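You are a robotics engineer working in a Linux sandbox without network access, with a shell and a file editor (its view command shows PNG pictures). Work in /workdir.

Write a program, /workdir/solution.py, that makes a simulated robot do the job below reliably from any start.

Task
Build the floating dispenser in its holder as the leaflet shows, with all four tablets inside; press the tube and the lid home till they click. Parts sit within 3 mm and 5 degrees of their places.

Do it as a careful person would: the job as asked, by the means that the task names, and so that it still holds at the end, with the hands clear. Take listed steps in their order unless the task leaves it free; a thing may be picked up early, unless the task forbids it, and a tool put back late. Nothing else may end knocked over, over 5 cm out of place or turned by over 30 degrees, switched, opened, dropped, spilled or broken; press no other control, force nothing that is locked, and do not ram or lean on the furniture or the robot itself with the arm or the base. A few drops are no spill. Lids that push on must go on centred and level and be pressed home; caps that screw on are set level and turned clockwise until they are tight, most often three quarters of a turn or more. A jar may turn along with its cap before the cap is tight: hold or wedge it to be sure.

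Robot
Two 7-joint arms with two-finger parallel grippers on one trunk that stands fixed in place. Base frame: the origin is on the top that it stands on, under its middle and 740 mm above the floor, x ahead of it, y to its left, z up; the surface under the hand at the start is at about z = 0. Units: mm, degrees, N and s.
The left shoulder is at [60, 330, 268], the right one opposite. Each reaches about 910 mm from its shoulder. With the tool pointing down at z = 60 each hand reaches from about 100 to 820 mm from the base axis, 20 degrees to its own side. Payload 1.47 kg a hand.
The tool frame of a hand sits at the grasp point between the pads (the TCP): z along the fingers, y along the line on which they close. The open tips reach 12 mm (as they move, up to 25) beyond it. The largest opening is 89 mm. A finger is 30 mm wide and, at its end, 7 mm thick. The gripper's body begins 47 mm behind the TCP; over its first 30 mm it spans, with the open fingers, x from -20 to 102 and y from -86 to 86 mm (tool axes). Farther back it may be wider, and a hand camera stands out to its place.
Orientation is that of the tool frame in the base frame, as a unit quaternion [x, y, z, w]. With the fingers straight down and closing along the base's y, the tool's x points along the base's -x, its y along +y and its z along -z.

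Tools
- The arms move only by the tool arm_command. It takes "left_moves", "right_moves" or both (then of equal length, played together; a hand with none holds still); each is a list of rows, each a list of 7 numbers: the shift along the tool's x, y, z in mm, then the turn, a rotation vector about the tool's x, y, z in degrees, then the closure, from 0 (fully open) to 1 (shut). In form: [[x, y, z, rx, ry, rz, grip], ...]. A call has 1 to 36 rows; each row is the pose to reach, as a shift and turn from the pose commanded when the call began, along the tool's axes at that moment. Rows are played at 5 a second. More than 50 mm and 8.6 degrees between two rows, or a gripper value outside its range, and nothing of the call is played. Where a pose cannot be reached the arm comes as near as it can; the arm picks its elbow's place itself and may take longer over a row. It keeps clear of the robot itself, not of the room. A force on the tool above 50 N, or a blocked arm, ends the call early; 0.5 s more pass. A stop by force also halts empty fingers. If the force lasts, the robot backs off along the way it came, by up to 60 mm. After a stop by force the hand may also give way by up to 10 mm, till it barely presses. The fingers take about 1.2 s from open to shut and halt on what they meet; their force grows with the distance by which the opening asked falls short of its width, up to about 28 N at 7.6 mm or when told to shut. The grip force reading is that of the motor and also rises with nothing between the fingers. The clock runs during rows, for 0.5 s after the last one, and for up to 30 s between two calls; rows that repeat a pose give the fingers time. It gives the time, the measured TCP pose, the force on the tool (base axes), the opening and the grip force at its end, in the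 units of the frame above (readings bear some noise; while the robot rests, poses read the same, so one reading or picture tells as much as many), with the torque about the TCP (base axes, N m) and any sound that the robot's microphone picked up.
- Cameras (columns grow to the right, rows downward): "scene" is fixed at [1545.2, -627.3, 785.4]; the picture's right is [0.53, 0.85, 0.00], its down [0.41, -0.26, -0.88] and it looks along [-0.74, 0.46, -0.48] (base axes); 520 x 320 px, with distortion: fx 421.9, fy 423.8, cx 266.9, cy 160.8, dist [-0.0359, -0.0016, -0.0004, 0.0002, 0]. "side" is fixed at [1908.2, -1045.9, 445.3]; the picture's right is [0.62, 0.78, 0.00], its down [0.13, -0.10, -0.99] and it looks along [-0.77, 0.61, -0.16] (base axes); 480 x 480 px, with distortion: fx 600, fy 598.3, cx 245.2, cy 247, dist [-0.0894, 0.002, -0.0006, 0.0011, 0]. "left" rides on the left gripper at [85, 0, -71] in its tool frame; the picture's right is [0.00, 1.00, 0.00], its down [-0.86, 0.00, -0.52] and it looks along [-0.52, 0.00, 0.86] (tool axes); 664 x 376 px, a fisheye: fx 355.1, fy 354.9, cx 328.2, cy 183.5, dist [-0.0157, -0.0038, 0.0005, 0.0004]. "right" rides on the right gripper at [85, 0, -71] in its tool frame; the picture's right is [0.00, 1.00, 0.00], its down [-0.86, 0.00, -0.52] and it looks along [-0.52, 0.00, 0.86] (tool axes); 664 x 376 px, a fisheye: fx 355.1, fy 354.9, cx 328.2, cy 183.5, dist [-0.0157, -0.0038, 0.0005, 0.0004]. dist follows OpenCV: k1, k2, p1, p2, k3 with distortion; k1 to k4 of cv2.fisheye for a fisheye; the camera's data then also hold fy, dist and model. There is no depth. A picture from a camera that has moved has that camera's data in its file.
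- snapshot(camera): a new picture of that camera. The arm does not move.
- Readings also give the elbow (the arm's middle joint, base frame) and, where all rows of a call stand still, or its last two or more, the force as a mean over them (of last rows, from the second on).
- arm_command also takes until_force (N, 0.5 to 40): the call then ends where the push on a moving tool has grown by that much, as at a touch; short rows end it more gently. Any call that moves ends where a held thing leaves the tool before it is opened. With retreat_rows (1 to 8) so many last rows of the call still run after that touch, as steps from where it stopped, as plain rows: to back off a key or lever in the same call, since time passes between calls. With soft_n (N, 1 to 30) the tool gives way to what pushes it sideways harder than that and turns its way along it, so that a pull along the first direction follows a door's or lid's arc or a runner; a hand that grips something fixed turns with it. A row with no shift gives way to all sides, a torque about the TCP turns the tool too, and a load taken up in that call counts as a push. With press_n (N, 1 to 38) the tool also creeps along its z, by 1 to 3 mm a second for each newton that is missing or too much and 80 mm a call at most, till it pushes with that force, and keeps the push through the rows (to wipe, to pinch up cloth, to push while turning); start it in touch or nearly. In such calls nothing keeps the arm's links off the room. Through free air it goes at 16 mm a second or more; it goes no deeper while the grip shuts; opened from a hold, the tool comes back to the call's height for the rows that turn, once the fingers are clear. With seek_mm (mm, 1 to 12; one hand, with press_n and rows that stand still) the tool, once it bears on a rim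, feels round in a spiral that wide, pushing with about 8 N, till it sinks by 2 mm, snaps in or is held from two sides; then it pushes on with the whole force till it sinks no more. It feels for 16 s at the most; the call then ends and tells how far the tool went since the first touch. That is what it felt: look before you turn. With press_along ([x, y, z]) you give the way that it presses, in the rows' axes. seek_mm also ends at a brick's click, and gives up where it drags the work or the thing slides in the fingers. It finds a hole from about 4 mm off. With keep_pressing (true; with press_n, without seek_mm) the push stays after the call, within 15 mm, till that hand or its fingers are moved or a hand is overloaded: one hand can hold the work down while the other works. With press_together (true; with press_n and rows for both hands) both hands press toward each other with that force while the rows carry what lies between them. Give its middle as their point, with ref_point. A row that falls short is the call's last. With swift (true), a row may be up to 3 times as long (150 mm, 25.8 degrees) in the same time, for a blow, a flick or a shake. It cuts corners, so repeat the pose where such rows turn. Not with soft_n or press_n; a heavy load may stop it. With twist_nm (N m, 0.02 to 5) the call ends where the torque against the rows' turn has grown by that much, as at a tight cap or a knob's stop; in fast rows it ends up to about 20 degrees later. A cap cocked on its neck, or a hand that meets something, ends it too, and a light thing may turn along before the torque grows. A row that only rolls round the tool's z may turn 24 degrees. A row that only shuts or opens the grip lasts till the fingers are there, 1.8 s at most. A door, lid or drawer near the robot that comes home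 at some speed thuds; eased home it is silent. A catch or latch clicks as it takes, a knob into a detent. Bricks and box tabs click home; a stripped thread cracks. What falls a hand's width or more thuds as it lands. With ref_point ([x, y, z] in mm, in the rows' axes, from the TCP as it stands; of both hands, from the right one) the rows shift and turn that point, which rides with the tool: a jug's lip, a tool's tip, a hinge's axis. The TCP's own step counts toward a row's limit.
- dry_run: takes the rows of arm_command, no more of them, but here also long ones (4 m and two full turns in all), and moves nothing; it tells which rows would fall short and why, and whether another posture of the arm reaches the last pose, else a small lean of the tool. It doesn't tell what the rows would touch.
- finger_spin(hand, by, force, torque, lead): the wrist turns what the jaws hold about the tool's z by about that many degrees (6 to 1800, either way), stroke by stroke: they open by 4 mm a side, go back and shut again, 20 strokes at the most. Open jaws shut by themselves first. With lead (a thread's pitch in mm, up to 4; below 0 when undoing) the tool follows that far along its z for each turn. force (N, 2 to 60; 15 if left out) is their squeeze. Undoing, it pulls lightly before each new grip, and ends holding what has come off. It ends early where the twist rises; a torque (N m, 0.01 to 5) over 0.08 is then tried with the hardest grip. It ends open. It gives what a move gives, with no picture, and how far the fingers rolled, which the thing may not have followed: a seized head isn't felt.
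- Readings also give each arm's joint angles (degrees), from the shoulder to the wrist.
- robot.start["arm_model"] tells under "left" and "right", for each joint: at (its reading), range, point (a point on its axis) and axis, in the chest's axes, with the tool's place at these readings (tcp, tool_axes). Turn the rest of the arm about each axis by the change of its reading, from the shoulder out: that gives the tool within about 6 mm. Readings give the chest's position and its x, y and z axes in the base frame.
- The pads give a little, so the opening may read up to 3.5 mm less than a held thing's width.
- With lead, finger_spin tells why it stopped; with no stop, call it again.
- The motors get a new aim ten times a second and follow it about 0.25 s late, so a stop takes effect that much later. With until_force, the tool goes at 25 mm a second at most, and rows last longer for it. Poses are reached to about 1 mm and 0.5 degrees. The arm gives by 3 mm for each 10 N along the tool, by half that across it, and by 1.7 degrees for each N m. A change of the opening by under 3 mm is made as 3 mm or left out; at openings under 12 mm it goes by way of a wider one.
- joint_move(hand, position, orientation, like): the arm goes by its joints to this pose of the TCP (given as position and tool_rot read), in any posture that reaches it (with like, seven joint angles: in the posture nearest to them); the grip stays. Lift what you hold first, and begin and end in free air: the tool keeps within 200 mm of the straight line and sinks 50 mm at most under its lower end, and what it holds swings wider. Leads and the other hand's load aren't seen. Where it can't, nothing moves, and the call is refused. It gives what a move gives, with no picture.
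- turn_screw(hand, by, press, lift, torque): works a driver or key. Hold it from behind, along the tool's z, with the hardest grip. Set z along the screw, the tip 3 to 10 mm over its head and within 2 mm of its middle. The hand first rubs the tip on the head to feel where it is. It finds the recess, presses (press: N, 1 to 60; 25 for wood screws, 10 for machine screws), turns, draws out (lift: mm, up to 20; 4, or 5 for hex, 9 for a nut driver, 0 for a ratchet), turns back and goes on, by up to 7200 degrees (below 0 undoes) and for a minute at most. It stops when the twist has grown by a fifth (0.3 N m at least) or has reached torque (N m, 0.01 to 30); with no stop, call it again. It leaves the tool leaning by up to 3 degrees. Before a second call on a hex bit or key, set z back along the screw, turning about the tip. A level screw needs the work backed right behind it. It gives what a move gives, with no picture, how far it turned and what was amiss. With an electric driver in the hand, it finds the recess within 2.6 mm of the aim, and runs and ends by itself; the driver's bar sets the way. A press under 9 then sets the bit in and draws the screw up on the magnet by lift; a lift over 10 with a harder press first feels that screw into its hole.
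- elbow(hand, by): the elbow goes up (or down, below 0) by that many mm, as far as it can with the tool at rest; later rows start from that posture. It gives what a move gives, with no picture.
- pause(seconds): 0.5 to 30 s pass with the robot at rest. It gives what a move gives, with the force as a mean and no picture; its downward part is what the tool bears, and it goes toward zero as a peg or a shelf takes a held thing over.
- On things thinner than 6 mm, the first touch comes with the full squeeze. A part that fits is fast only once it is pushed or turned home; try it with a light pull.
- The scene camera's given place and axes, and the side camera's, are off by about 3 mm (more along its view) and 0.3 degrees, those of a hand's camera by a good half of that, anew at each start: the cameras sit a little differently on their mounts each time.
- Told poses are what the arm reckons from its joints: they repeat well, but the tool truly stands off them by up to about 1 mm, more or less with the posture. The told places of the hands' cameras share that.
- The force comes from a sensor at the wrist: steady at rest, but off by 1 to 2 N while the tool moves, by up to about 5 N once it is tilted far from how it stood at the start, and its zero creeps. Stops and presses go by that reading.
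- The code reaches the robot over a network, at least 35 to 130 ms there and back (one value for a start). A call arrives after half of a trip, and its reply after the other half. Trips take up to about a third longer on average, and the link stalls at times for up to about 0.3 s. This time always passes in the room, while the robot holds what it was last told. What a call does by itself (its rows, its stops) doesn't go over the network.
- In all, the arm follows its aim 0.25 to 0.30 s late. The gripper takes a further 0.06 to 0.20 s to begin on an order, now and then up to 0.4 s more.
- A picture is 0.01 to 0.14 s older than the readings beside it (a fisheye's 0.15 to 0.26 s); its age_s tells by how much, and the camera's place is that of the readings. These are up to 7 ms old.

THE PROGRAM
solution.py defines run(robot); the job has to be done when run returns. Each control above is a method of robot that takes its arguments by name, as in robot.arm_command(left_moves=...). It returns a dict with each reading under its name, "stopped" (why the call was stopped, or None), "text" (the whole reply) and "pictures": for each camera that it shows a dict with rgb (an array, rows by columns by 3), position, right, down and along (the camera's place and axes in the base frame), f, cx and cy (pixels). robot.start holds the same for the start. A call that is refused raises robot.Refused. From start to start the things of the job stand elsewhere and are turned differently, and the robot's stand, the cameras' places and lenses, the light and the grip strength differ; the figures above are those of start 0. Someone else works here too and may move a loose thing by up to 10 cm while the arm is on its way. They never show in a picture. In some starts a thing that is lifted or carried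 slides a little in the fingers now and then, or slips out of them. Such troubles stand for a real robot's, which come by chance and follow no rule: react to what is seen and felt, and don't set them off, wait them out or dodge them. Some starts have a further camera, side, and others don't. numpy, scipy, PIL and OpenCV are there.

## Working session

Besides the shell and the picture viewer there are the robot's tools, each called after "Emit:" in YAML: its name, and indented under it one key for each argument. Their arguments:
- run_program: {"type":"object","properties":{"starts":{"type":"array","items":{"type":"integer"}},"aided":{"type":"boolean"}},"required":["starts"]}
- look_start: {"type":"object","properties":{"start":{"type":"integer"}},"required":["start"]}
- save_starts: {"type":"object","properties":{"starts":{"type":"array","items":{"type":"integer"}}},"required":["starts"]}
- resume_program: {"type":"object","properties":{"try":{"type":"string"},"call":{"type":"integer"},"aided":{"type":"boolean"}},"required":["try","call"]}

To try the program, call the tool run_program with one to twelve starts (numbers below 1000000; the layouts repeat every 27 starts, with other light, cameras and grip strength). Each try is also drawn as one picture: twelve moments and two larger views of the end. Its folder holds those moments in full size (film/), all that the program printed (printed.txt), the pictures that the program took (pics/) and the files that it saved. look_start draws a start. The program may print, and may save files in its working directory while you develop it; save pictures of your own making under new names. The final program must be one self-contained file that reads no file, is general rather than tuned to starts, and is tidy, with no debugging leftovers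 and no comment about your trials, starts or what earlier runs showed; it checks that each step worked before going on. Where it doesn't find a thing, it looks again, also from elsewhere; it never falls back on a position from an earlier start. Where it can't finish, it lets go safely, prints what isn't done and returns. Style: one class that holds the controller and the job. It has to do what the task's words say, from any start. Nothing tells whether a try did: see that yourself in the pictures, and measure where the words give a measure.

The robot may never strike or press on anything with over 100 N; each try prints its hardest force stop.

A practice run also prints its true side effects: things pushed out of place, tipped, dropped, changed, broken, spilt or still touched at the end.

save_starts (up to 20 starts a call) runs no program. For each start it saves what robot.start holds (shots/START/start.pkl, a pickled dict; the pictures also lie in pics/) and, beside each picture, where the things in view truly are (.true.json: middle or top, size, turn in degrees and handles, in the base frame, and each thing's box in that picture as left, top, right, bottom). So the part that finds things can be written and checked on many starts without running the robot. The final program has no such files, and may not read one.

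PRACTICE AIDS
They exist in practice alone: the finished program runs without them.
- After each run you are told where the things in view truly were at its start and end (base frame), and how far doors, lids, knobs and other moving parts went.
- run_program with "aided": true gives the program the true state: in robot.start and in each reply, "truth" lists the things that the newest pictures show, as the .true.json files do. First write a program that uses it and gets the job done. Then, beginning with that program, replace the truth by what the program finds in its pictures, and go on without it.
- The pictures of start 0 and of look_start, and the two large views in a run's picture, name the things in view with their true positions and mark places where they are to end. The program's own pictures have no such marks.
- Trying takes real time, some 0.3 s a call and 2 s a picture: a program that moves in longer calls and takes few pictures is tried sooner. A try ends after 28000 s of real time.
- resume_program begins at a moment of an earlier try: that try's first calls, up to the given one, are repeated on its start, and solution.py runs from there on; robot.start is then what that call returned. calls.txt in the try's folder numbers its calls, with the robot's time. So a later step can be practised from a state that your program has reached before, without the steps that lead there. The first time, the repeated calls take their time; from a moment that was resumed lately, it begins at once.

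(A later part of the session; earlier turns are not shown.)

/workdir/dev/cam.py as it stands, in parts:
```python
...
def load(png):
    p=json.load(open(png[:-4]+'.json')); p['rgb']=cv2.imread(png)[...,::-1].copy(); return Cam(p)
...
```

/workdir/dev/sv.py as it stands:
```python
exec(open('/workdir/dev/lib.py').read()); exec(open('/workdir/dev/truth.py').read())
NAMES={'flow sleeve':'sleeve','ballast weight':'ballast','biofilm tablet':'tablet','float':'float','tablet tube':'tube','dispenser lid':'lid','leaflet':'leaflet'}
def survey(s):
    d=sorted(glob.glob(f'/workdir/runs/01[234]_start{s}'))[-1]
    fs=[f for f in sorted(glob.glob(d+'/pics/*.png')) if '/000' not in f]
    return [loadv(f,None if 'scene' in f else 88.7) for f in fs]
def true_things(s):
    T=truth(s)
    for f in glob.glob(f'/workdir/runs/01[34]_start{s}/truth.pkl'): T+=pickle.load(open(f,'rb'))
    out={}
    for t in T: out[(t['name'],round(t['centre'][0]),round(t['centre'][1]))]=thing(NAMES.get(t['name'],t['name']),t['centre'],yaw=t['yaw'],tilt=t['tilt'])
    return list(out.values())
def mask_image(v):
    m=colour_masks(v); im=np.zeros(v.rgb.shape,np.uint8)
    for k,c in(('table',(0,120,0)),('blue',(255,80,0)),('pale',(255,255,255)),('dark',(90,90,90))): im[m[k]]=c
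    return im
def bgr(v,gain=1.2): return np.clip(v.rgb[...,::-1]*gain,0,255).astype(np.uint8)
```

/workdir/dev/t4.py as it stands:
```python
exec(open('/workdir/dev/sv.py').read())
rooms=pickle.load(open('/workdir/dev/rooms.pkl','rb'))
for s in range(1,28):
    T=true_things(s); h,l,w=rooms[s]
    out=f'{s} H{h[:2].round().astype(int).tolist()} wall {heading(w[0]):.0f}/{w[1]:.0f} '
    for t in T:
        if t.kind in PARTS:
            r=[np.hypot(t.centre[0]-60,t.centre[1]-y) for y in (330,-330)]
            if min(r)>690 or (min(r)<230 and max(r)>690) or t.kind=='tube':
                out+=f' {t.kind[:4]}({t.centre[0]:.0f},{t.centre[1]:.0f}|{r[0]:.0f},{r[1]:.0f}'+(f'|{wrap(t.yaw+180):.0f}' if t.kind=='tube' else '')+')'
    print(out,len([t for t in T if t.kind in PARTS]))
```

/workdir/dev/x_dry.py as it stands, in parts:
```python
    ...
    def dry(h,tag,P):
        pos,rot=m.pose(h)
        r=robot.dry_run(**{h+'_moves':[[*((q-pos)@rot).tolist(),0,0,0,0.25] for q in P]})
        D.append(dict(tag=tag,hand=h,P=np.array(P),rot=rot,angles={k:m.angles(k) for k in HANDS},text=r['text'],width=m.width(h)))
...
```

```bash
cd /workdir && cat src/30_vision.py src/40_finding.py
```

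```text
# ------------------------------------------------------------------------------------------
# Cameras
# ------------------------------------------------------------------------------------------
def make_view(picture, opening=None):
    """A picture with its camera. For a hand camera, `opening` is that of the fingers."""
    left, _, right = np.linalg.svd(np.array([picture["right"], picture["down"], picture["along"]], float))
    view = SimpleNamespace(
        rgb=np.asarray(picture["rgb"])[..., :3].astype(np.float32), pos=np.array(picture["position"], float),
        rot=left @ right, focal=np.array([picture["f"], picture.get("fy", picture["f"])], float),
        middle=np.array([picture["cx"], picture["cy"]], float), fisheye=picture.get("model") == "fisheye",
        dist=np.array(picture.get("dist", [0.0] * 5), float), opening=opening, masks=None)
    view.smooth = cv2.GaussianBlur(view.rgb, (0, 0), 0.7)
    if opening is not None:
        sin, cos = np.sin(np.radians(CAMERA_PITCH)), np.cos(np.radians(CAMERA_PITCH))
        view.tool_rot = view.rot.T @ np.array([[0, 1, 0], [-cos, 0, -sin], [-sin, 0, cos]])
        view.tool_pos = view.pos - view.tool_rot @ CAMERA_PLACE
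    return view


def remounted(view, mount):
    """The view with its camera shifted and turned by `mount` (six numbers, camera axes)."""
    return SimpleNamespace(**{**vars(view), "pos": view.pos + mount[:3] @ view.rot, "rot": turn(mount[3:]) @ view.rot})


def distortion(view, value):
    square, k = value * value, view.dist
    if view.fisheye:
        return 1 + square * (k[0] + square * (k[1] + square * (k[2] + square * k[3])))
    return 1 + square * (k[0] + square * k[1])


def project(view, points):
    """Pixels of points; those far off the camera's axis land well outside the picture."""
    local = (np.asarray(points, float) - view.pos) @ view.rot.T
    across = np.hypot(local[..., 0], local[..., 1]) + 1e-9
    angle = np.arctan2(across, local[..., 2])
    spread = np.minimum(angle, 1.5) if view.fisheye else np.tan(np.minimum(angle, 1.0))
    return local[..., :2] * (spread * distortion(view, spread) / across)[..., None] * view.focal + view.middle


def sight_lines(view, pixels):
    offset = (np.asarray(pixels, float) - view.middle) / view.focal
    radius = np.hypot(offset[..., 0], offset[..., 1]) + 1e-9
    spread = radius
    for _ in range(5):
        spread = radius / distortion(view, spread)
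    angle = spread if view.fisheye else np.arctan(spread)
    return np.concatenate([offset * (np.sin(angle) / radius)[..., None], np.cos(angle)[..., None]], -1) @ view.rot


def at_height(view, pixels, height):
    """Where the sight lines of pixels meet a level plane."""
    lines = sight_lines(view, pixels)
    return view.pos + lines * ((height - view.pos[2]) / np.minimum(lines[..., 2], -1e-3))[..., None]


def in_picture(view, pixels, margin=0.0):
    size = np.array(view.rgb.shape[1::-1]) - 1
    return ((pixels >= margin) & (pixels <= size - margin)).all(-1)


def sample(image, pixels):
    """Values of an image at a two-dimensional array of pixels."""
    pixels = pixels.astype(np.float32)
    return cv2.remap(image, pixels[..., 0], pixels[..., 1], cv2.INTER_LINEAR)


def finger_boxes(opening):
    """The fingers and their links as boxes (low corner, high corner) in the tool frame."""
    tip, half = tip_reach(opening), opening / 2
    one = [((-15, half, tip - 20), (15, half + 7, tip)),
           ((-15, half, tip - 52), (15, half + 14, tip - 18)),
           ((-15, half + 2, tip - 75), (15, half + 30, tip - 40))]
    return np.array(one + [((low[0], -high[1], low[2]), (high[0], -low[1], high[2])) for low, high in one], float)


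def behind_fingers(view, points, margin=0.0):
    """Which points the fingers hide from the hand's camera."""
    if view.opening is None:
        return np.zeros(len(points), bool)
    eye = (view.pos - view.tool_pos) @ view.tool_rot
    lines = (points - view.pos) @ view.tool_rot + 1e-9
    boxes = finger_boxes(view.opening) + np.array([-margin, margin])[:, None]
    cuts = (boxes[:, :, None, :] - eye) / lines
    enter, leave = cuts.min(1).max(-1), cuts.max(1).min(-1)
    return ((enter < leave) & (enter > 0) & (enter < 1)).any(0)


def colour_masks(view):
    """Sorts the pixels into table, blue, pale and dark by how they differ from the table's green."""
    if view.masks is None:
        logs = np.log(cv2.GaussianBlur(view.rgb, (0, 0), 1.3) + 4)
        green = 2 * logs[..., 1] - logs[..., 0] - logs[..., 2]
        blue = logs[..., 2] - logs[..., 1]
        light = np.log(view.smooth.mean(-1) + 4)
        usable = (blue < 0.05) & (light > 3.5)
        likely = usable & (green > np.percentile(green[usable], 85) - 0.1)
        strength = np.median(green[likely])
        green, blue, light = green - strength, blue - np.median(blue[likely]), light - np.median(light[likely])
        is_blue = (blue > 0.33) & (logs[..., 2] - logs[..., 0] > 0.3)
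        is_table = (green > -0.4 * strength) & (light < 0.38) & ~is_blue
        rest = ~is_table & ~is_blue
        free = np.ones(light.shape, bool)
        if view.opening is not None:
            grid = np.stack(np.meshgrid(np.arange(0, light.shape[1], 4), np.arange(0, light.shape[0], 4)), -1)
            hidden = behind_fingers(view, view.pos + 500 * sight_lines(view, grid).reshape(-1, 3), 0.8)
            free = ~np.kron(hidden.reshape(grid.shape[:2]), np.ones((4, 4), bool))[:light.shape[0], :light.shape[1]]
        view.masks = dict(table=is_table & free, blue=is_blue & free, pale=rest & (light > -0.05) & free,
                          dark=rest & (light <= -0.05) & free, free=free, green=1 + green / strength, light=light)
    return view.masks


# ------------------------------------------------------------------------------------------
# Measuring a part by its edges
# ------------------------------------------------------------------------------------------
def moved(part, twist):
    """The part shifted and turned about its middle by six numbers."""
    return thing(part.kind, part.centre + twist[:3], turn(twist[3:]) @ part.axis)


def edge_profiles(view, part, shape, twists, reach):
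    """Edge strength across each visible edge of a part, and how far each twist shifts that edge."""
    points, tangents = visible_edges(shape, part.centre, part.axis, view.pos)
    pixels = project(view, points)
    keep = in_picture(view, pixels, 3) & ~behind_fingers(view, points, 0.3)
    points, tangents, pixels = points[keep], tangents[keep], pixels[keep]
    offsets = np.arange(-reach, reach + 0.01, 0.5)
    if not len(points):
        return np.zeros((0, len(offsets))), np.zeros((0, len(twists)))
    along = unit(project(view, points + 0.1 * tangents) - pixels)
    normal = along[:, ::-1] * [1, -1]
    line = pixels[:, None] + normal[:, None] * offsets[:, None]
    colours = sum(sample(view.smooth, line + step * along[:, None]) for step in (-1.5, 0, 1.5)) / 3
    strength = np.linalg.norm(np.gradient(colours, 0.5, axis=1), axis=-1) * in_picture(view, line, 1)
    motions = twists[:, None, :3] + np.cross(np.radians(twists[:, None, 3:]), points - part.centre)
    shifts = ((project(view, points + 0.01 * motions) - pixels) * normal).sum(-1).T / 0.01
    return ndimage.gaussian_filter1d(strength, 0.8, axis=1), shifts


def fit_edges(views, part, twists, search=0, shape=None):
    """Fits a part's pose to the edges in some views. Each row of `twists` is one way in which it
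    may be off, scaled to the expected size of that error; the first `search` of them are tried on
    a grid before the fine fit. The result's `support` is the share of its edges that was found."""
    shape, twists = shape or PARTS[part.kind], np.array(twists, float)
    amounts = np.zeros(len(twists))

    def profiles(reach):
        found = [edge_profiles(view, moved(part, amounts @ twists), shape, twists, reach) for view in views]
        return np.vstack([each[0] for each in found]), np.vstack([each[1] for each in found])

    for span in (2.0, 0.6) if search else ():
        strength, shifts = profiles(30)
        strength = ndimage.gaussian_filter1d(strength / (strength + 8), span, axis=1)
        grid = np.stack(np.meshgrid(*[np.linspace(-span, span, 21 if search > 2 else 41)] * search), -1)
        grid = grid.reshape(-1, search)
        columns = np.clip(np.round(grid @ shifts[:, :search].T * 2).astype(int) + 60, 0, 120)
        amounts[:search] += grid[strength[np.arange(len(strength)), columns].sum(1).argmax()]
    support = 0.0
    for reach in (3.0, 2.0, 2.0, 2.0):
        strength, shifts = profiles(reach)
        if len(strength) < 12:
            break
        rows, peak = np.arange(len(strength)), strength.argmax(1)
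        inner = np.clip(peak, 1, strength.shape[1] - 2)
        before, top, after = (strength[rows, inner + step] for step in (-1, 0, 1))
        offset = (inner + np.clip((before - after) / (2 * (before - 2 * top + after) - 1e-6), -1, 1)) / 2 - reach
        weight = (peak == inner) * np.clip((top - 1.5) / 5, 0, 1)
        step = np.zeros(len(twists))
        for _ in range(4):
            error = offset - shifts @ step
            robust = weight / (1 + (error / 0.6) ** 2) ** 2 if step.any() else weight
            step = np.linalg.solve((shifts.T * robust) @ shifts + np.eye(len(twists)),
                                   (shifts.T * robust) @ offset - amounts)
        amounts += step
        support = np.mean((weight > 0.2) & (abs(offset - shifts @ step) < 1.0))
    result = moved(part, amounts @ twists)
    result.support = support
    return result


def twists_along(rot, *errors):
    """Rows for fit_edges from pairs (index of the shift or turn along the axes `rot`, its size)."""
    rows = np.zeros((len(errors), 6))
    for row, (index, size) in zip(rows, errors):
        row[index // 3 * 3:index // 3 * 3 + 3] = size * rot[:, index % 3]
    return rows


# ------------------------------------------------------------------------------------------
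# Finding the holder, the leaflet and the wall
# ------------------------------------------------------------------------------------------
CELL = 5.0
GROUND = np.stack(np.meshgrid(np.arange(-100, 1400, CELL), np.arange(-900, 900, CELL), indexing="ij"), -1)


def ground_maps(views, height=0.0):
    """Maps from above: where any view shows bare table, and where the views show pale or dark."""
    points = np.dstack([GROUND, np.full(GROUND.shape[:2], height)])
    counts = {name: np.zeros(GROUND.shape[:2]) for name in ("table", "pale", "dark", "free")}
    for view in views:
        pixels = project(view, points)
        for name, count in counts.items():
            count += sample(colour_masks(view)[name].astype(np.float32), pixels) * in_picture(view, pixels, 1)
    table = ndimage.binary_opening(counts["table"] > 0.6, iterations=2)
    labels = ndimage.label(table)[0]
    table &= labels == np.bincount(labels[table], minlength=1).argmax()
    shares = {name: counts[name] / np.maximum(counts["free"], 1) * ~table for name in ("pale", "dark")}
    return dict(table=table * 1.0, covered=(counts["free"] > 0.5) & ~table, **shares)


def best_match(layers, size, yaws):
    """Score, place and yaw at which a pattern fits best. A layer is a map and a function that
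    tells which places (ahead, aside) of the pattern should show on that map."""
    steps = np.arange(-size, size + 1, CELL)
    x, y = np.meshgrid(steps, steps, indexing="ij")
    best = (-np.inf, None, None)
    for yaw in yaws:
        cos, sin, _ = level(yaw)
        score = 0
        for image, region in layers:
            kernel = region(cos * x + sin * y, abs(cos * y - sin * x)).astype(np.float32)
            score = score + cv2.filter2D(image.astype(np.float32), -1, kernel / kernel.sum(), borderType=0)
        if score.max() / len(layers) > best[0]:
            best = (score.max() / len(layers), GROUND[np.unravel_index(score.argmax(), score.shape)], yaw)
    return best


def find_holder(views):
    """The dark square plate as (x, y, yaw), or None."""
    maps = ground_maps(views, PLATE_TOP)
    dark = maps["dark"] * (np.linalg.norm(GROUND, axis=-1) > 110)
    score, place, yaw = best_match(
        [(dark, lambda ahead, aside: np.maximum(abs(ahead), aside) < PLATE_HALF),
         (maps["table"], lambda ahead, aside: abs(np.maximum(abs(ahead), aside) - PLATE_HALF - 8) < 8)],
        110, range(-44, 46, 2))
    return np.array([*place, yaw]) if score > 0.7 else None


def find_leaflet(views):
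    """The middle of the leaflet's lower edge and the way in which it leans, or None."""
    maps = ground_maps(views)
    score, place, yaw = best_match(
        [(maps["table"], lambda ahead, aside: (abs(ahead + 12) < 12) & (aside < LEAFLET_HALF)),
         (maps["pale"], lambda ahead, aside: (abs(ahead - 12) < 12) & (aside < LEAFLET_HALF)),
         (maps["covered"], lambda ahead, aside: (abs(ahead - 90) < 90) & (aside < LEAFLET_HALF)),
         (maps["table"], lambda ahead, aside: (abs(ahead - 45) < 45) & (abs(aside - LEAFLET_HALF - 15) < 15))],
        290, np.arange(-135, 135, 1.5))
    return np.array([*place, yaw]) if score > 0.75 else None


def find_wall(views, holder, leaflet):
    """The wall behind the leaflet, which runs along the table: its direction and its distance."""
    away = level(holder[2] + 90 * np.round((leaflet[2] - holder[2]) / 90))[:2]
    cells = GROUND[ground_maps(views)["table"] > 0]
    strips = np.round(cells @ [-away[1], away[0]] / 40)
    edge = np.percentile([(cells[strips == strip] @ away).max() for strip in np.unique(strips)], 75)
    behind = leaflet[:2] + LEAFLET_DEPTH * level(leaflet[2])[:2]
    return np.append(away, 0.0), max(edge, behind @ away) + WALL_GAP


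def bolt_pixels(view, holder):
    """Pixels of the holder's bolt heads near where they are expected; NaN for those not seen."""
    places, grey = bolt_places(holder), view.rgb.mean(-1)
    rows, columns = np.indices(grey.shape)
    found = np.full((4, 2), np.nan)
    for index, place in enumerate(places):
        pixel, scale = project(view, place), view.focal[0] / np.linalg.norm(place - view.pos)
        if not in_picture(view, pixel, 13 * scale) or behind_fingers(view, place[None], 6.0)[0]:
            continue
        for radius in (11.0, 9.5, 9.5, 7.6, 7.6):
            near = np.hypot(columns - pixel[0], rows - pixel[1]) < radius * scale
            low, high = np.percentile(grey[near], [25, 88])
            weight = np.clip((grey[near] - low) / (high - low + 1e-6) * 2.5 - 0.5, 0, 1) + 1e-9
            pixel = np.array([weight @ columns[near], weight @ rows[near]]) / weight.sum()
        if high > 1.3 * low:
            found[index] = pixel
    return found


def fit_holder_and_mount(views, holder):
    """Fits the holder and the error of a hand camera's mount to the bolts in that hand's views.
    Gives both, or None where too few bolts agree."""
    mount = np.zeros(6)
    for _ in range(2):
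        pixels = np.array([bolt_pixels(remounted(view, mount), holder) for view in views])
        seen = ~np.isnan(pixels[..., 0])
        if seen.sum() < 6:
            return None

        def misfit(values):
            model = np.array([project(remounted(view, values[3:]), bolt_places(values)) for view in views])
            return np.concatenate([(model - pixels)[seen].ravel(), values[3:6] * 0.15, values[6:] * 1.5])

        result = least_squares(misfit, np.concatenate([holder, mount]), loss="cauchy", f_scale=0.7)
        holder, mount = result.x[:3], result.x[3:]
    return (holder, mount) if np.percentile(abs(result.fun[:-6]), 75) < 1.0 else None


# ------------------------------------------------------------------------------------------
# Finding the loose parts
# ------------------------------------------------------------------------------------------
def resting(kind, place, lying_towards=None):
    """A part at rest on the table: upright, or lying with its top towards a heading."""
    shape = PARTS[kind]
    if lying_towards is None:
        return thing(kind, [*place[:2], shape.height / 2])
    lean, height = (TUBE_REST_SLANT, TUBE_REST_HEIGHT) if kind == "tube" else (90.0, shape.radius)
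    axis = np.sin(np.radians(lean)) * level(lying_towards) + np.cos(np.radians(lean)) * UP
    return thing(kind, [*place[:2], height], axis)


def is_lying(part):
    return bool(45 < slant(part.axis) < 135)


def is_unusual(part):
    """Whether a part rests otherwise than it is laid out: the tube lying, the others upright."""
    return is_lying(part) != (part.kind == "tube") or slant(part.axis) > 135


def patch_maps(view, colour):
    """A view's patches of one colour, and four layers: how well each pixel suits the inside of
    such a part, how well its surroundings, whether it shows table, and whether it is in sight."""
    masks = colour_masks(view)
    if (colour, "patches") not in masks:
        solid = cv2.morphologyEx(masks[colour].astype(np.uint8), cv2.MORPH_CLOSE, np.ones((3, 3), np.uint8)) > 0
        labels = ndimage.label(ndimage.binary_fill_holes(solid) & ~solid)[0]
        holes = (labels > 0) & (np.bincount(labels.ravel())[labels] < 0.06 * labels.size)
        patches = solid | holes
        solid |= holes & ~masks["table"]
        inside = np.where(solid, 1.0, np.where(masks["table"], 0.0, 0.4))
        around = np.where(masks["table"], 1.0, np.where(solid, 0.0, 0.75))
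        layers = np.dstack([inside, around, masks["table"], masks["free"]]) * masks["free"][..., None]
        masks[colour, "patches"] = patches, cv2.GaussianBlur(layers.astype(np.float32), (0, 0), 0.8)
    return masks[colour, "patches"]


def silhouette(view, part, core=False):
    """A part's convex outline in a view. Its core leaves out what may be lost in the shade."""
    shape = PARTS[part.kind]
    corners = circles(shape.core if core else shape.outline, 24)[0] @ frame_along(part.axis).T + part.centre
    if core and shape.colour == "pale" and part.kind != "float":
        corners = corners[corners[:, 2] > 0.3 * corners[:, 2].max()]
    return cv2.convexHull(project(view, corners).astype(np.float32), clockwise=False)[:, 0]


def covers(view, part, point, margin):
    """Whether a point lies within a part's silhouette, widened by `margin` pixels."""
    return cv2.pointPolygonTest(silhouette(view, part), tuple(map(float, project(view, point))), True) > -margin


def rim_pixels(hull, widening):
    """Evenly spaced pixels round a convex outline that is widened by so many pixels."""
    hull = np.vstack([hull, hull[:1]])
    run = np.append(0, np.cumsum(np.linalg.norm(np.diff(hull, axis=0), axis=1)))
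    rim = np.column_stack([np.interp(np.linspace(0, run[-1], 48, endpoint=False), run, each) for each in hull.T])
    return rim + widening * unit(np.roll(rim, -1, 0) - np.roll(rim, 1, 0))[:, ::-1] * [1, -1]


def outline_match(view, part, span, count=9):
    """Slides a part's outline over the table by up to `span`. Gives the best match with the
    view's colours, the share of the outline that is in sight, and the shift."""
    steps = np.linspace(-span, span, count)
    shifts = np.stack(np.meshgrid(steps, steps, 0.0), -1).reshape(-1, 3)
    slide = (project(view, part.centre + shifts) - project(view, part.centre))[:, None]
    slack = view.focal[0] / np.linalg.norm(part.centre - view.pos) * (0.6 + 0.7 * span / (count - 1))
    layers, core = patch_maps(view, PARTS[part.kind].colour)[1], rim_pixels(silhouette(view, part, True), -0.5 - slack)
    inner, deeper = sample(layers, slide + core), sample(layers, slide + 0.6 * core + 0.4 * core.mean(0))
    outer = sample(layers, slide + rim_pixels(silhouette(view, part), 2.0 + slack))
    seen = np.minimum(inner[..., 3].mean(1), outer[..., 3].mean(1))
    filled = (inner[..., 0] * (1 - 0.5 * deeper[..., 2])).sum(1) / (inner[..., 3].sum(1) + 1)
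    apart = outer[..., 1].sum(1) / (outer[..., 3].sum(1) + 1)
    score = (filled + apart - 1) * (outer[..., 2].mean(1) > 0.3 * seen) * (seen > 0.3)
    best = score.argmax()
    return score[best], seen[best], shifts[best]


def is_gone(view, part):
    """Whether a view shows bare table where a part is thought to be."""
    core = rim_pixels(silhouette(view, part, True), 0.0)
    layers = sample(patch_maps(view, "pale")[1], np.array([share * core + (1 - share) * core.mean(0) for share in (0.3, 0.6)]))
    return layers[..., 2].mean() > (0.7 if part.kind == "float" else 0.5)


def patch_middles(view, colour):
    """Middle pixel and inner radius of each patch of a colour that has table beside it."""
    patches, layers = patch_maps(view, colour)
    depth = cv2.GaussianBlur(ndimage.distance_transform_edt(np.pad(patches, 1))[1:-1, 1:-1], (0, 0), 1.5)
    peaks = np.argwhere((depth == ndimage.maximum_filter(depth, 9)) & (depth > 2))
    middles = []
    for row, column in sorted(peaks, key=lambda peak: -depth[tuple(peak)]):
        pixel, radius = np.array([column, row]), depth[row, column]
        ring = pixel + (1.5 * radius + 3) * circles([(1, 0)], 24)[0][None, :, :2]
        if sample(layers, ring)[0, :, 2].mean() > 0.15 and all(
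                np.linalg.norm(pixel - other) > 1.2 * size for other, size in middles):
            middles.append((pixel, radius))
    return middles


def fitted_poses(view, kind, pixel, radius, allowed):
    """The best upright and the best lying pose of a part at a patch with that inner radius."""
    shape = PARTS[kind]
    for headings in [[None]] if kind == "float" else [[None], range(0, 180, 15)]:
        place = at_height(view, pixel, resting(kind, [0, 0], headings[0]).centre[2])
        width = radius * np.linalg.norm(place - view.pos) / view.focal[0]
        if not allowed(place) or not 0.35 * min(shape.radius, shape.height / 2) < width < 1.35 * shape.radius + 4:
            continue
        size, best = max(shape.radius, shape.height / 2), None
        for span, turns in ((0.6 * size, headings), (0.15 * size, (-6, 0, 6)), (0.05 * size, (-2, 0, 2))):
            options = turns if best is None else [None] if best[1] is None else [best[1] + each for each in turns]
            best = max(((outline_match(view, resting(kind, place, each), span), each) for each in options),
                       key=lambda match: match[0][0])
            place = place + best[0][2]
            if best[0][0] < 0.35:
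                break
        if best[0][0] > 0.5 and best[0][1] > 0.5:
            part = resting(kind, place, best[1])
            part.view = view
            yield part


def surface_values(view, image, part, rings):
    """An image's values on circles round a part's axis, and how squarely the wall faces the camera there."""
    points, tangents = (each @ frame_along(part.axis).T for each in circles(rings, 48))
    facing = (np.cross(tangents, part.axis) * unit(view.pos - part.centre - points)).sum(1)
    pixels = project(view, part.centre + points)
    clear = in_picture(view, pixels, 1) & ~behind_fingers(view, part.centre + points, 1.0)
    return sample(image, pixels[None])[0][clear], facing[clear]


def slot_evidence(views, tube):
    """A vector along the tube, away from the end that shows slots; it is longer the plainer that is."""
    lead = 0.0
    for view in views:
        grooves = cv2.morphologyEx(colour_masks(view)["light"], cv2.MORPH_BLACKHAT, np.ones((13, 13), np.uint8))
        ends = [surface_values(view, grooves, tube, [(22.2, end * along) for along in range(18, 52, 3)])
                for end in (-1, 1)]
        if all((facing > 0.35).sum() > 30 for _, facing in ends):
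            foot, top = (values[facing > 0.35].mean() for values, facing in ends)
            lead += foot - top
    return lead * tube.axis


def other_way_round(part):
    return part.axis * [-1, -1, 1] if is_lying(part) else -part.axis


def tints(views, disc):
    """How green a disc looks in each view, the table being 1: tablets are tinted, the ballast is bare metal."""
    found = []
    for view in views:
        face = PARTS[disc.kind].height / 2 * np.sign((view.pos - disc.centre) @ disc.axis)
        image = np.dstack([colour_masks(view)["green"], view.smooth.max(-1)])
        values = surface_values(view, image, disc, [(4, face), (9, face)])[0]
        if len(values) > 60 and np.median(values[:, 1]) < 245:
            found.append(np.median(values[:, 0]))
    return found


def find_parts(views, kinds, allowed, built=()):
    """The loose parts of these kinds in some views, at `allowed` places and apart from those `built` in."""
    shapes = {"tablet" if kind == "ballast" else kind for kind in kinds}
    candidates = [part for view in views for colour in {PARTS[kind].colour for kind in shapes}
                  for pixel, radius in patch_middles(view, colour) for kind in shapes if PARTS[kind].colour == colour
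                  for part in fitted_poses(view, kind, pixel, radius, allowed) if allowed(part.centre)]
    for part in candidates:
        matches = np.array([outline_match(view, part, 3.0 if len(views) > 1 else 0.5, 5)[:2] for view in views])
        matches[:, 0] -= 0.12 * is_unusual(part)
        part.match = max(matches[:, 0] * (matches[:, 1] > 0.5))
        part.weight = (np.maximum(matches[:, 0] - 0.4, 0) ** 2 * matches[:, 1]).sum()
    found = []
    for part in sorted(candidates, key=lambda each: -each.weight):
        if part.match > 0.6 and not any(is_gone(view, part) for view in views) and not any(
                covers(part.view, other, part.centre, 2) or np.linalg.norm(part.centre - other.centre) < 25
                for other in [*built, *found]):
            found.append(part)
    for part in found:
        part.slots = slot_evidence(views, part) if part.kind == "tube" else np.zeros(3)
        part.tints = tints(views, part) if part.kind == "tablet" else []
    return found
```

```bash
cd /workdir && ls dev runs; cat dev/mock.py dev/mockall.sh dev/lib.py; cat dev/x_dry.py dev/d2.py
```

```text
dev:
a.png
b.png
ba.py
base.py
build.sh
cam.py
d1.py
d2.py
kin.py
lib.py
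lst.py
meas.py
mock.py
mockall.sh
mount1_left.npy
mount1_right.npy
rooms.pkl
sheet.py
sv.py
t1.py
t2.py
t3.py
t4.py
truth.py
x_dry.py
x_survey.py

runs:
003_start1
004_start1
005_start1
006_start1
007_start1
008_start1
009_start1
010_start1
011_start1
012_start0
012_start1
012_start10
012_start11
012_start2
012_start3
012_start4
012_start5
012_start6
012_start7
012_start8
012_start9
013_start10
013_start12
013_start13
013_start14
013_start15
013_start16
013_start17
013_start18
013_start19
013_start20
013_start4
013_start8
014_start21
014_start22
014_start23
014_start24
014_start25
014_start26
014_start27
015_start3
016_start1
017_start1
018_start2
018_start3
018_start4
018_start5
018_start6
018_start9
019_start12
# offline planner check: kinematics + true places, no vision
import os; os.chdir('/tmp')
exec(open('/workdir/dev/sv.py').read())
ROOMS=pickle.load(open('/workdir/dev/rooms.pkl','rb'))
class Robot:
    class Refused(Exception): pass
    def __init__(s,n):
        s.start=start(n%27); s.st=dict(s.start); s.ch={h:arm_chain(s.start['arm_model'][h],s.start) for h in HANDS}; s.rows=0; s.calls=0; s.jm=0
    def reply(s,h,pos,rot,q):
        s.st=dict(s.st); s.st.update({h+'_position':pos.tolist(),h+'_tool_rot':Rotation.from_matrix(rot).as_quat().tolist(),h+'_joint angles':q.tolist(),'stopped':None,'text':''}); s.calls+=1; return s.st
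    def arm_command(s,**k):
        h='left' if 'left_moves' in k else 'right'; p=np.array(s.st[h+'_position']); R=Rotation.from_quat(s.st[h+'_tool_rot']).as_matrix(); q=np.array(s.st[h+'_joint angles'],float); last=np.zeros(7)
        for r in np.array(k[h+'_moves']):
            assert np.linalg.norm(r[:3]-last[:3])<=50 and np.linalg.norm(turn_between(turn(last[3:6]),turn(r[3:6])))<=8.6,(r,last)
            last=r; P,Q=p+R@r[:3],R@turn(r[3:6]); q2=follow(s.ch[h],q,P,Q)
            if q2 is None: print('   UNREACH',h,P,q)
            else: q=q2
            s.st['clock']+=.2
        s.st['clock']+=.6; s.st[h+'_gripper_width']=89*(1-r[6]) if r[6]<1 else s.w
        st=s.reply(h,P,Q,q)
        if 'press_n' in k: st['text']='heard: snap'
        return st
    def joint_move(s,hand,position,orientation,like):
        s.jm+=1; s.st['clock']+=2
        return s.reply(hand,np.array(position),Rotation.from_quat(orientation).as_matrix(),np.array(like))
class Mock(DispenserBuilder):
    def survey(s):
        H,L,W=ROOMS[s.n]; s.holder=H; s.furniture=furniture(H,L,W)
        f=f'/tmp/table{s.n}.npy'
        if not os.path.exists(f): np.save(f,cv2.convexHull(GROUND[ground_maps(survey(s.n)[:4])['table']>0].astype(np.float32)))
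        s.table=np.load(f)
        for h in HANDS:
            p,R=np.array([250,190*SIDE[h],375.]),attitude(0,-31); s.joint_move(h,p,R,natural_posture(s.chains[h],h,p,R))
        for t in true_things(s.n):
            if t.kind in PARTS and all(np.linalg.norm(t.centre-o.centre)>15 for o in s.loose):
                p=resting(LOOKS_LIKE.get(t.kind,t.kind),t.centre,t.yaw+180 if t.kind=='tube' else None); p.tints=[float(t.kind=='tablet')]; p.match=1; s.loose.append(p)
        for h in HANDS: s.choose_parking(h)
        for h in HANDS: s.park(h)
    def rearrangement(s,part):
        s.gone=[part]; return super().rearrangement(part)
    def look(s,h): return None
    def locate(s,h,part): return part
    def measure_held(s,h): pass
    def search(s,k): assert s.candidates(k),k
    def take(s,h,part,rot,lowest,kind):
        s.robot.w=PARTS[kind].width-.5; y,t=yaw_and_tilt(rot); s.tr.append(f'{kind[:3]}{h[0].upper()}'+(f'{t:+.0f}' if abs(t)>1 else '')); super().take(h,part,rot,lowest,kind)
    def feel(s,h,pos,force,rot=None):
        if force==6: return super().feel(h,pos,force)
        super().feel(h,pos+UP*(10 if force==4 else 6),force); return True
    def route(s,hand,pos,rot):
        r=super().route(hand,pos,rot)
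        if r is None and traceback.extract_stack()[-2].name=='travel':
            chain,angles=s.chains[hand],s.angles(hand); b,e=polar(chain,hand,*s.pose(hand)),polar(chain,hand,pos,rot)
            print(' FAIL',hand,s.held and s.held.kind,b.round(),e.round(),angles.round(),natural_posture(chain,hand,pos,rot).round(),[f.name for f in traceback.extract_stack()][-4:-2])
        return r
import traceback
def fit_holder_and_mount(v,h): return h,np.zeros(6)
def fit_edges(v,p,*a): return thing(p.kind,p.centre,p.axis,support=1)
if __name__=='__main__':
  for n in [int(a) for a in sys.argv[1:]] or range(1,28):
    r=Robot(n); m=Mock(r); m.n=n; m.tr=[]; t=time.time()
    try: m.run()
    except AssertionError as e: print('ASSERT',e,[(p.kind,p.centre.round()) for p in m.gone])
    print(n,f'{time.time()-t:.0f}s clock {r.st["clock"]:.0f} calls {r.calls} jm {r.jm}',*m.tr,flush=True)
cd /workdir; (python dev/mock.py $(seq 1 13) > /tmp/m1.txt 2>&1 &  python dev/mock.py $(seq 14 27) > /tmp/m2.txt 2>&1; wait); cat /tmp/m1.txt /tmp/m2.txt | grep -v '^Done' | cut -c1-230
import glob,json,sys,os,pickle,time
for _f in sorted(glob.glob('/workdir/src/*.py')): exec(compile(open(_f).read(),_f,'exec'))
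np.set_printoptions(precision=2,suppress=True,linewidth=200)
def loadv(png,opening=None,mount=None):
    p=json.load(open(png[:-4]+'.json')); p['rgb']=cv2.imread(png)[...,::-1]
    v=make_view(p,opening); return v if mount is None else remounted(v,mount)
def draw(v,parts,half=None,scale=3,gain=1.5,shape=None):
    im=cv2.resize(np.clip(v.rgb[...,::-1]*gain,0,255).astype(np.uint8),None,fx=scale,fy=scale,interpolation=cv2.INTER_CUBIC)
    for p in parts:
        P,_=visible_edges(shape or PARTS[p.kind],p.centre,p.axis,v.pos); P=P[~behind_fingers(v,P,.3)]
        for u in (project(v,P)+.5)*scale-.5: cv2.circle(im,(int(round(u[0])),int(round(u[1]))),1,(0,0,255),-1)
    if half:
        u=np.clip((project(v,parts[0].centre)*scale).astype(int),0,[im.shape[1],im.shape[0]]); h=int(half*scale); im=cv2.copyMakeBorder(im,h,h,h,h,0)[u[1]:u[1]+2*h,u[0]:u[0]+2*h]
    return im
def tile(ims,cols,out='/workdir/dev/a.png',size=None):
    if size: ims=[cv2.resize(i,size,interpolation=cv2.INTER_AREA) for i in ims]
    ims=list(ims)+[0*ims[0]]*(-len(ims)%cols)
    cv2.imwrite(out,np.vstack([np.hstack(ims[i:i+cols]) for i in range(0,len(ims),cols)]))


def run(robot):
    import pickle,re
    m=DispenserBuilder(robot); D=[]
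    def go(h,p,R):
        q=natural_posture(m.chains[h],h,p,R)
        if q is None: return False
        try: m.joint_move(h,p,R,q); return True
        except robot.Refused as e: return False
    def dry(h,tag,P):
        pos,rot=m.pose(h)
        r=robot.dry_run(**{h+'_moves':[[*((q-pos)@rot).tolist(),0,0,0,0.25] for q in P]})
        D.append(dict(tag=tag,hand=h,P=np.array(P),rot=rot,angles={k:m.angles(k) for k in HANDS},text=r['text'],width=m.width(h)))
    for h in HANDS:
        m.straight(h,np.maximum(m.pose(h)[0],[-999,-999,330])); m.set_fingers(h,66)
    for h in HANDS: go(h,*cartesian(m.chains[h],h,[SIDE[h]*40,390,380,180,0]))
    for h in ('right','left'):
        o=OTHER[h]; S=m.chains[o].points[0]*[1,1,0]
        for phi in (-90,-65,-40,-15):
            for dy in (0,180):
                d=level(phi*SIDE[o]); R=attitude(phi*SIDE[o]+dy)
                if not go(h,S+d*290+UP*250,R): continue
                for z in (30,110,220,330):
                    dry(h,('other',phi,dy,z),[S+d*290+UP*z]+[S+d*r+UP*z for r in np.arange(280,70,-6.)])
        S=m.chains[h].points[0]*[1,1,0]
        for roll in ((45,90,180,270) if h=='right' else (90,270)):
            for lean in (0,25,50):
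                d=level(0); yaw=SIDE[h]*roll
                R=turn([0,lean,0])@attitude(yaw)
                if not go(h,S+d*330+UP*250,R): continue
                for z in (30,110,200):
                    dry(h,('own',roll,lean,z),[S+d*330+UP*z]+[S+d*r+UP*z for r in np.arange(300,55,-7.)])
        go(h,*cartesian(m.chains[h],h,[SIDE[h]*40,390,380,180,0]))
    pickle.dump(D,open('dry.pkl','wb')); print(len(D))
import os,re; os.chdir('/tmp')
exec(open('/workdir/dev/sv.py').read())
D=pickle.load(open('/workdir/runs/019_start12/dry.pkl','rb')); st=start(12); CH={h:arm_chain(st['arm_model'][h],st) for h in HANDS}
rows=[]
for d in D:
    m=re.search(r'\(row (\d+): ([^;]*);',d['text']); h=d['hand']
    k=int(m.group(1))-1 if m else len(d['P']); why=m.group(2) if m else 'ok'
    q=d['angles'][h]; Q=[]
    import builtins
    for p in list(np.linspace(forward(CH[h],q)[0],d['P'][0],8))+list(d['P'][1:k+1]):
        x=follow(CH[h],q,p,d['rot']); q=q if x is None else x; Q.append(x)
    p=d['P'][min(k,len(d['P'])-1)]; S=CH[OTHER[h] if d['tag'][0]=='other' else h].points[0]
    rows.append(dict(d,k=k,why=why,q=Q[-1],p=p,r=np.hypot(*(p-S)[:2])))
if __name__=='__main__':
  last=None
  for r in rows:
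    key=(r['hand'][0],)+r['tag'][:3]
    if key!=last: print(); print(*key,end=': '); last=key
    print(f"z{r['tag'][3]} r{r['r']:.0f} {r['why'].replace('the arm would meet ','')[:12]} J4={'-' if r['q'] is None else round(r['q'][3])}",end=' | ')
```

```bash
cd /workdir && python dev/d2.py; echo; python - <<'E'
import pickle
D=pickle.load(open('/workdir/runs/019_start12/dry.pkl','rb'))
print(D[0]['text'][:1200]); print(D[40]['text'][:1200])
E
python dev/t4.py 2>/dev/null | cut -c1-220 | head -60; nproc; free -g
```

```text
r other -90 0: z30 r290 the robot's  J4=150 | z110 r172 the other ar J4=122 | z220 r214 the other ar J4=123 | z330 r220 the other ar J4=109 | 
r other -65 0: z30 r172 the other ar J4=120 | z110 r172 the other ar J4=118 | z220 r244 the other ar J4=122 | z330 r220 the other ar J4=102 | 
r other -65 180: z30 r172 the other ar J4=120 | z110 r172 the other ar J4=117 | z220 r196 the other ar J4=113 | z330 r166 the other ar J4=92 | 
r other -40 0: z30 r172 the other ar J4=105 | z110 r172 the other ar J4=103 | z220 r238 the other ar J4=101 | z330 r208 the other ar J4=82 | 
r other -40 180: z30 r166 the other ar J4=105 | z110 r172 the other ar J4=104 | z220 r190 the other ar J4=97 | z330 r154 the other ar J4=75 | 
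r other -15 0: z30 r178 the robot's  J4=83 | z110 r166 the other ar J4=81 | z220 r196 the other ar J4=69 | z330 r178 the other ar J4=- | 
r other -15 180: z30 r142 the other ar J4=83 | z110 r142 the other ar J4=81 | z220 r154 the other ar J4=70 | z330 r130 the other ar J4=- | 
r own 45 0: z30 r174 the robot's  J4=- | z110 r125 joint 2, 4 a J4=- | z200 r118 the robot's  J4=171 | 
r own 45 25: z30 r118 the robot's  J4=- | z110 r111 the robot's  J4=173 | z200 r104 the robot's  J4=162 | 
r own 45 50: z30 r118 the robot's  J4=157 | z110 r104 the robot's  J4=159 | z200 r97 the robot's  J4=153 | 
r own 90 0: z30 r174 the robot's  J4=- | z110 r146 the robot's  J4=- | z200 r146 the robot's  J4=170 | 
r own 90 25: z30 r125 the robot's  J4=176 | z110 r111 the robot's  J4=173 | z200 r111 the robot's  J4=161 | 
r own 90 50: z30 r118 the robot's  J4=157 | z110 r104 the robot's  J4=158 | z200 r90 the robot's  J4=154 | 
r own 180 0: z30 r174 the robot's  J4=- | z110 r125 joint 2, 4 a J4=- | z200 r118 the robot's  J4=171 | 
r own 180 25: z30 r90 joint 4 at i J4=- | z110 r83 the robot's  J4=- | z200 r76 the robot's  J4=165 | 
r own 180 50: z30 r90 the robot's  J4=162 | z110 r83 the robot's  J4=162 | z200 r76 the robot's  J4=156 | 
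r own 270 0: z30 r174 the robot's  J4=- | z110 r146 the robot's  J4=- | z200 r139 the robot's  J4=170 | 
r own 270 25: z30 r125 the robot's  J4=176 | z110 r118 the robot's  J4=172 | z200 r111 the robot's  J4=161 | 
r own 270 50: z30 r118 the robot's  J4=157 | z110 r104 the robot's  J4=158 | z200 r90 the robot's  J4=154 | 
l other -90 0: z30 r290 the robot's  J4=150 | z110 r172 the other ar J4=122 | z220 r214 the other ar J4=123 | z330 r220 the other ar J4=109 | 
l other -65 0: z30 r172 the other ar J4=119 | z110 r172 the other ar J4=117 | z220 r244 the other ar J4=121 | z330 r220 the other ar J4=102 | 
l other -65 180: z30 r172 the other ar J4=119 | z110 r172 the other ar J4=117 | z220 r190 the other ar J4=112 | z330 r166 the other ar J4=92 | 
l other -40 0: z30 r172 the robot's  J4=106 | z110 r166 the other ar J4=103 | z220 r238 the other ar J4=101 | z330 r208 the other ar J4=82 | 
l other -40 180: z30 r166 the other ar J4=105 | z110 r172 the other ar J4=103 | z220 r190 the other ar J4=97 | z330 r154 the other ar J4=74 | 
l other -15 0: z30 r178 the robot's  J4=83 | z110 r166 the other ar J4=81 | z220 r196 the other ar J4=69 | z330 r178 the other ar J4=- | 
l other -15 180: z30 r142 the other ar J4=83 | z110 r142 the other ar J4=80 | z220 r154 the other ar J4=70 | z330 r124 the other ar J4=- | 
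l own 90 0: z30 r174 the robot's  J4=- | z110 r146 the robot's  J4=- | z200 r139 the robot's  J4=170 | 
l own 90 25: z30 r125 the robot's  J4=176 | z110 r118 the robot's  J4=172 | z200 r111 the robot's  J4=161 | 
l own 90 50: z30 r118 the robot's  J4=157 | z110 r111 the robot's  J4=157 | z200 r97 the robot's  J4=153 | 
l own 270 0: z30 r174 the robot's  J4=- | z110 r146 the robot's  J4=- | z200 r139 the robot's  J4=170 | 
l own 270 25: z30 r125 the robot's  J4=176 | z110 r118 the robot's  J4=172 | z200 r111 the robot's  J4=161 | 
l own 270 50: z30 r118 the robot's  J4=157 | z110 r111 the robot's  J4=157 | z200 r90 the robot's  J4=154 | 
right hand would fall short: row 1, 2, 3, 4, 5, 6, 7, 8, 9, 10, 11, 12, 13, 14, 15, 16, 17, 18, 19, 20, 21, 22, 23, 24, 25, 26, 27, 28, 29, 30, 31, 32, 33, 34, 35, 36 (row 1: the arm would meet the robot's body; short by 83.0 mm and 0.0 degrees; no clear posture reaches the last pose from here)
right hand would fall short: row 27, 28, 29, 30, 31, 32, 33, 34, 35, 36 (row 27: the arm would meet the robot's body; short by 7.0 mm and 0.0 degrees; no clear posture reaches the last pose from here)
1 H[330, -50] wall 0/855  tube(435,-187|639,401|91) 9
2 H[275, -50] wall 0/810  tube(367,-111|537,377|-127) 13
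3 H[330, 50] wall 0/860  tube(123,121|218,455|87) 9
4 H[275, 50] wall 0/815  tube(327,270|274,657|-14) 9
5 H[550, -30] wall -90/562  tube(780,-164|873,739|-169) 9
6 H[330, -150] wall 0/860  tabl(111,-422|754,105) tube(192,171|207,518|38) 9
7 H[500, -20] wall 90/510  tabl(738,-78|791,723) tube(595,-194|749,552|-30) tabl(738,-79|792,723) tube(595,-195|750,552|-30) 12
8 H[330, 50] wall 0/860  floa(231,375|177,725) tube(170,-56|401,295|34) 9
9 H[595, -20] wall 90/510  tabl(742,109|717,811) tabl(810,-227|934,757) tube(619,119|597,717|-28) lid(780,16|785,799) 9
10 H[275, -150] wall 0/805  tabl(217,-488|833,223) tube(273,23|374,412|-155) 9
11 H[325, -100] wall 0/855  tube(453,-56|551,479|94) 9
12 H[325, -150] wall 0/860  tube(502,120|489,631|-1) 9
13 H[280, -45] wall 0/810  tube(138,-4|343,335|-29) 9
14 H[330, -100] wall 0/860  tabl(200,-398|741,156) tube(174,136|225,480|-26) 9
15 H[330, -50] wall 0/859  tube(402,22|460,491|-84) 9
16 H[550, -30] wall -90/565  ball(813,43|806,840) floa(730,-156|828,692) tube(691,21|703,722|14) 9
17 H[450, 30] wall 90/560  tube(352,141|348,554|-124) 9
18 H[280, -100] wall 0/810  tube(122,-49|384,288|51) 9
19 H[550, 30] wall 90/560  tube(283,110|313,493|-95) 9
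20 H[445, -30] wall -90/560  slee(720,122|692,800) tube(505,199|464,691|-26) 9
21 H[325, -50] wall 0/855  tube(175,-218|560,161|39) 9
22 H[405, -155] wall 46/707  tube(192,-78|429,284|-121) 9
23 H[325, 50] wall 0/855  tube(259,359|201,717|110) 9
24 H[325, -100] wall 0/855  tube(447,83|459,566|96) 9
25 H[330, -150] wall 0/860  tube(443,-195|650,406|-150) lid(224,-373|722,170) 9
26 H[275, 50] wall 0/810  tube(146,-50|390,293|134) 9
27 H[595, -20] wall 90/510  tabl(737,-1|754,753) tube(497,-150|649,473|101) 9
2
               total        used        free      shared  buff/cache   available
Mem:               3           0           3           0           0           3
Swap:              0           0           0
```

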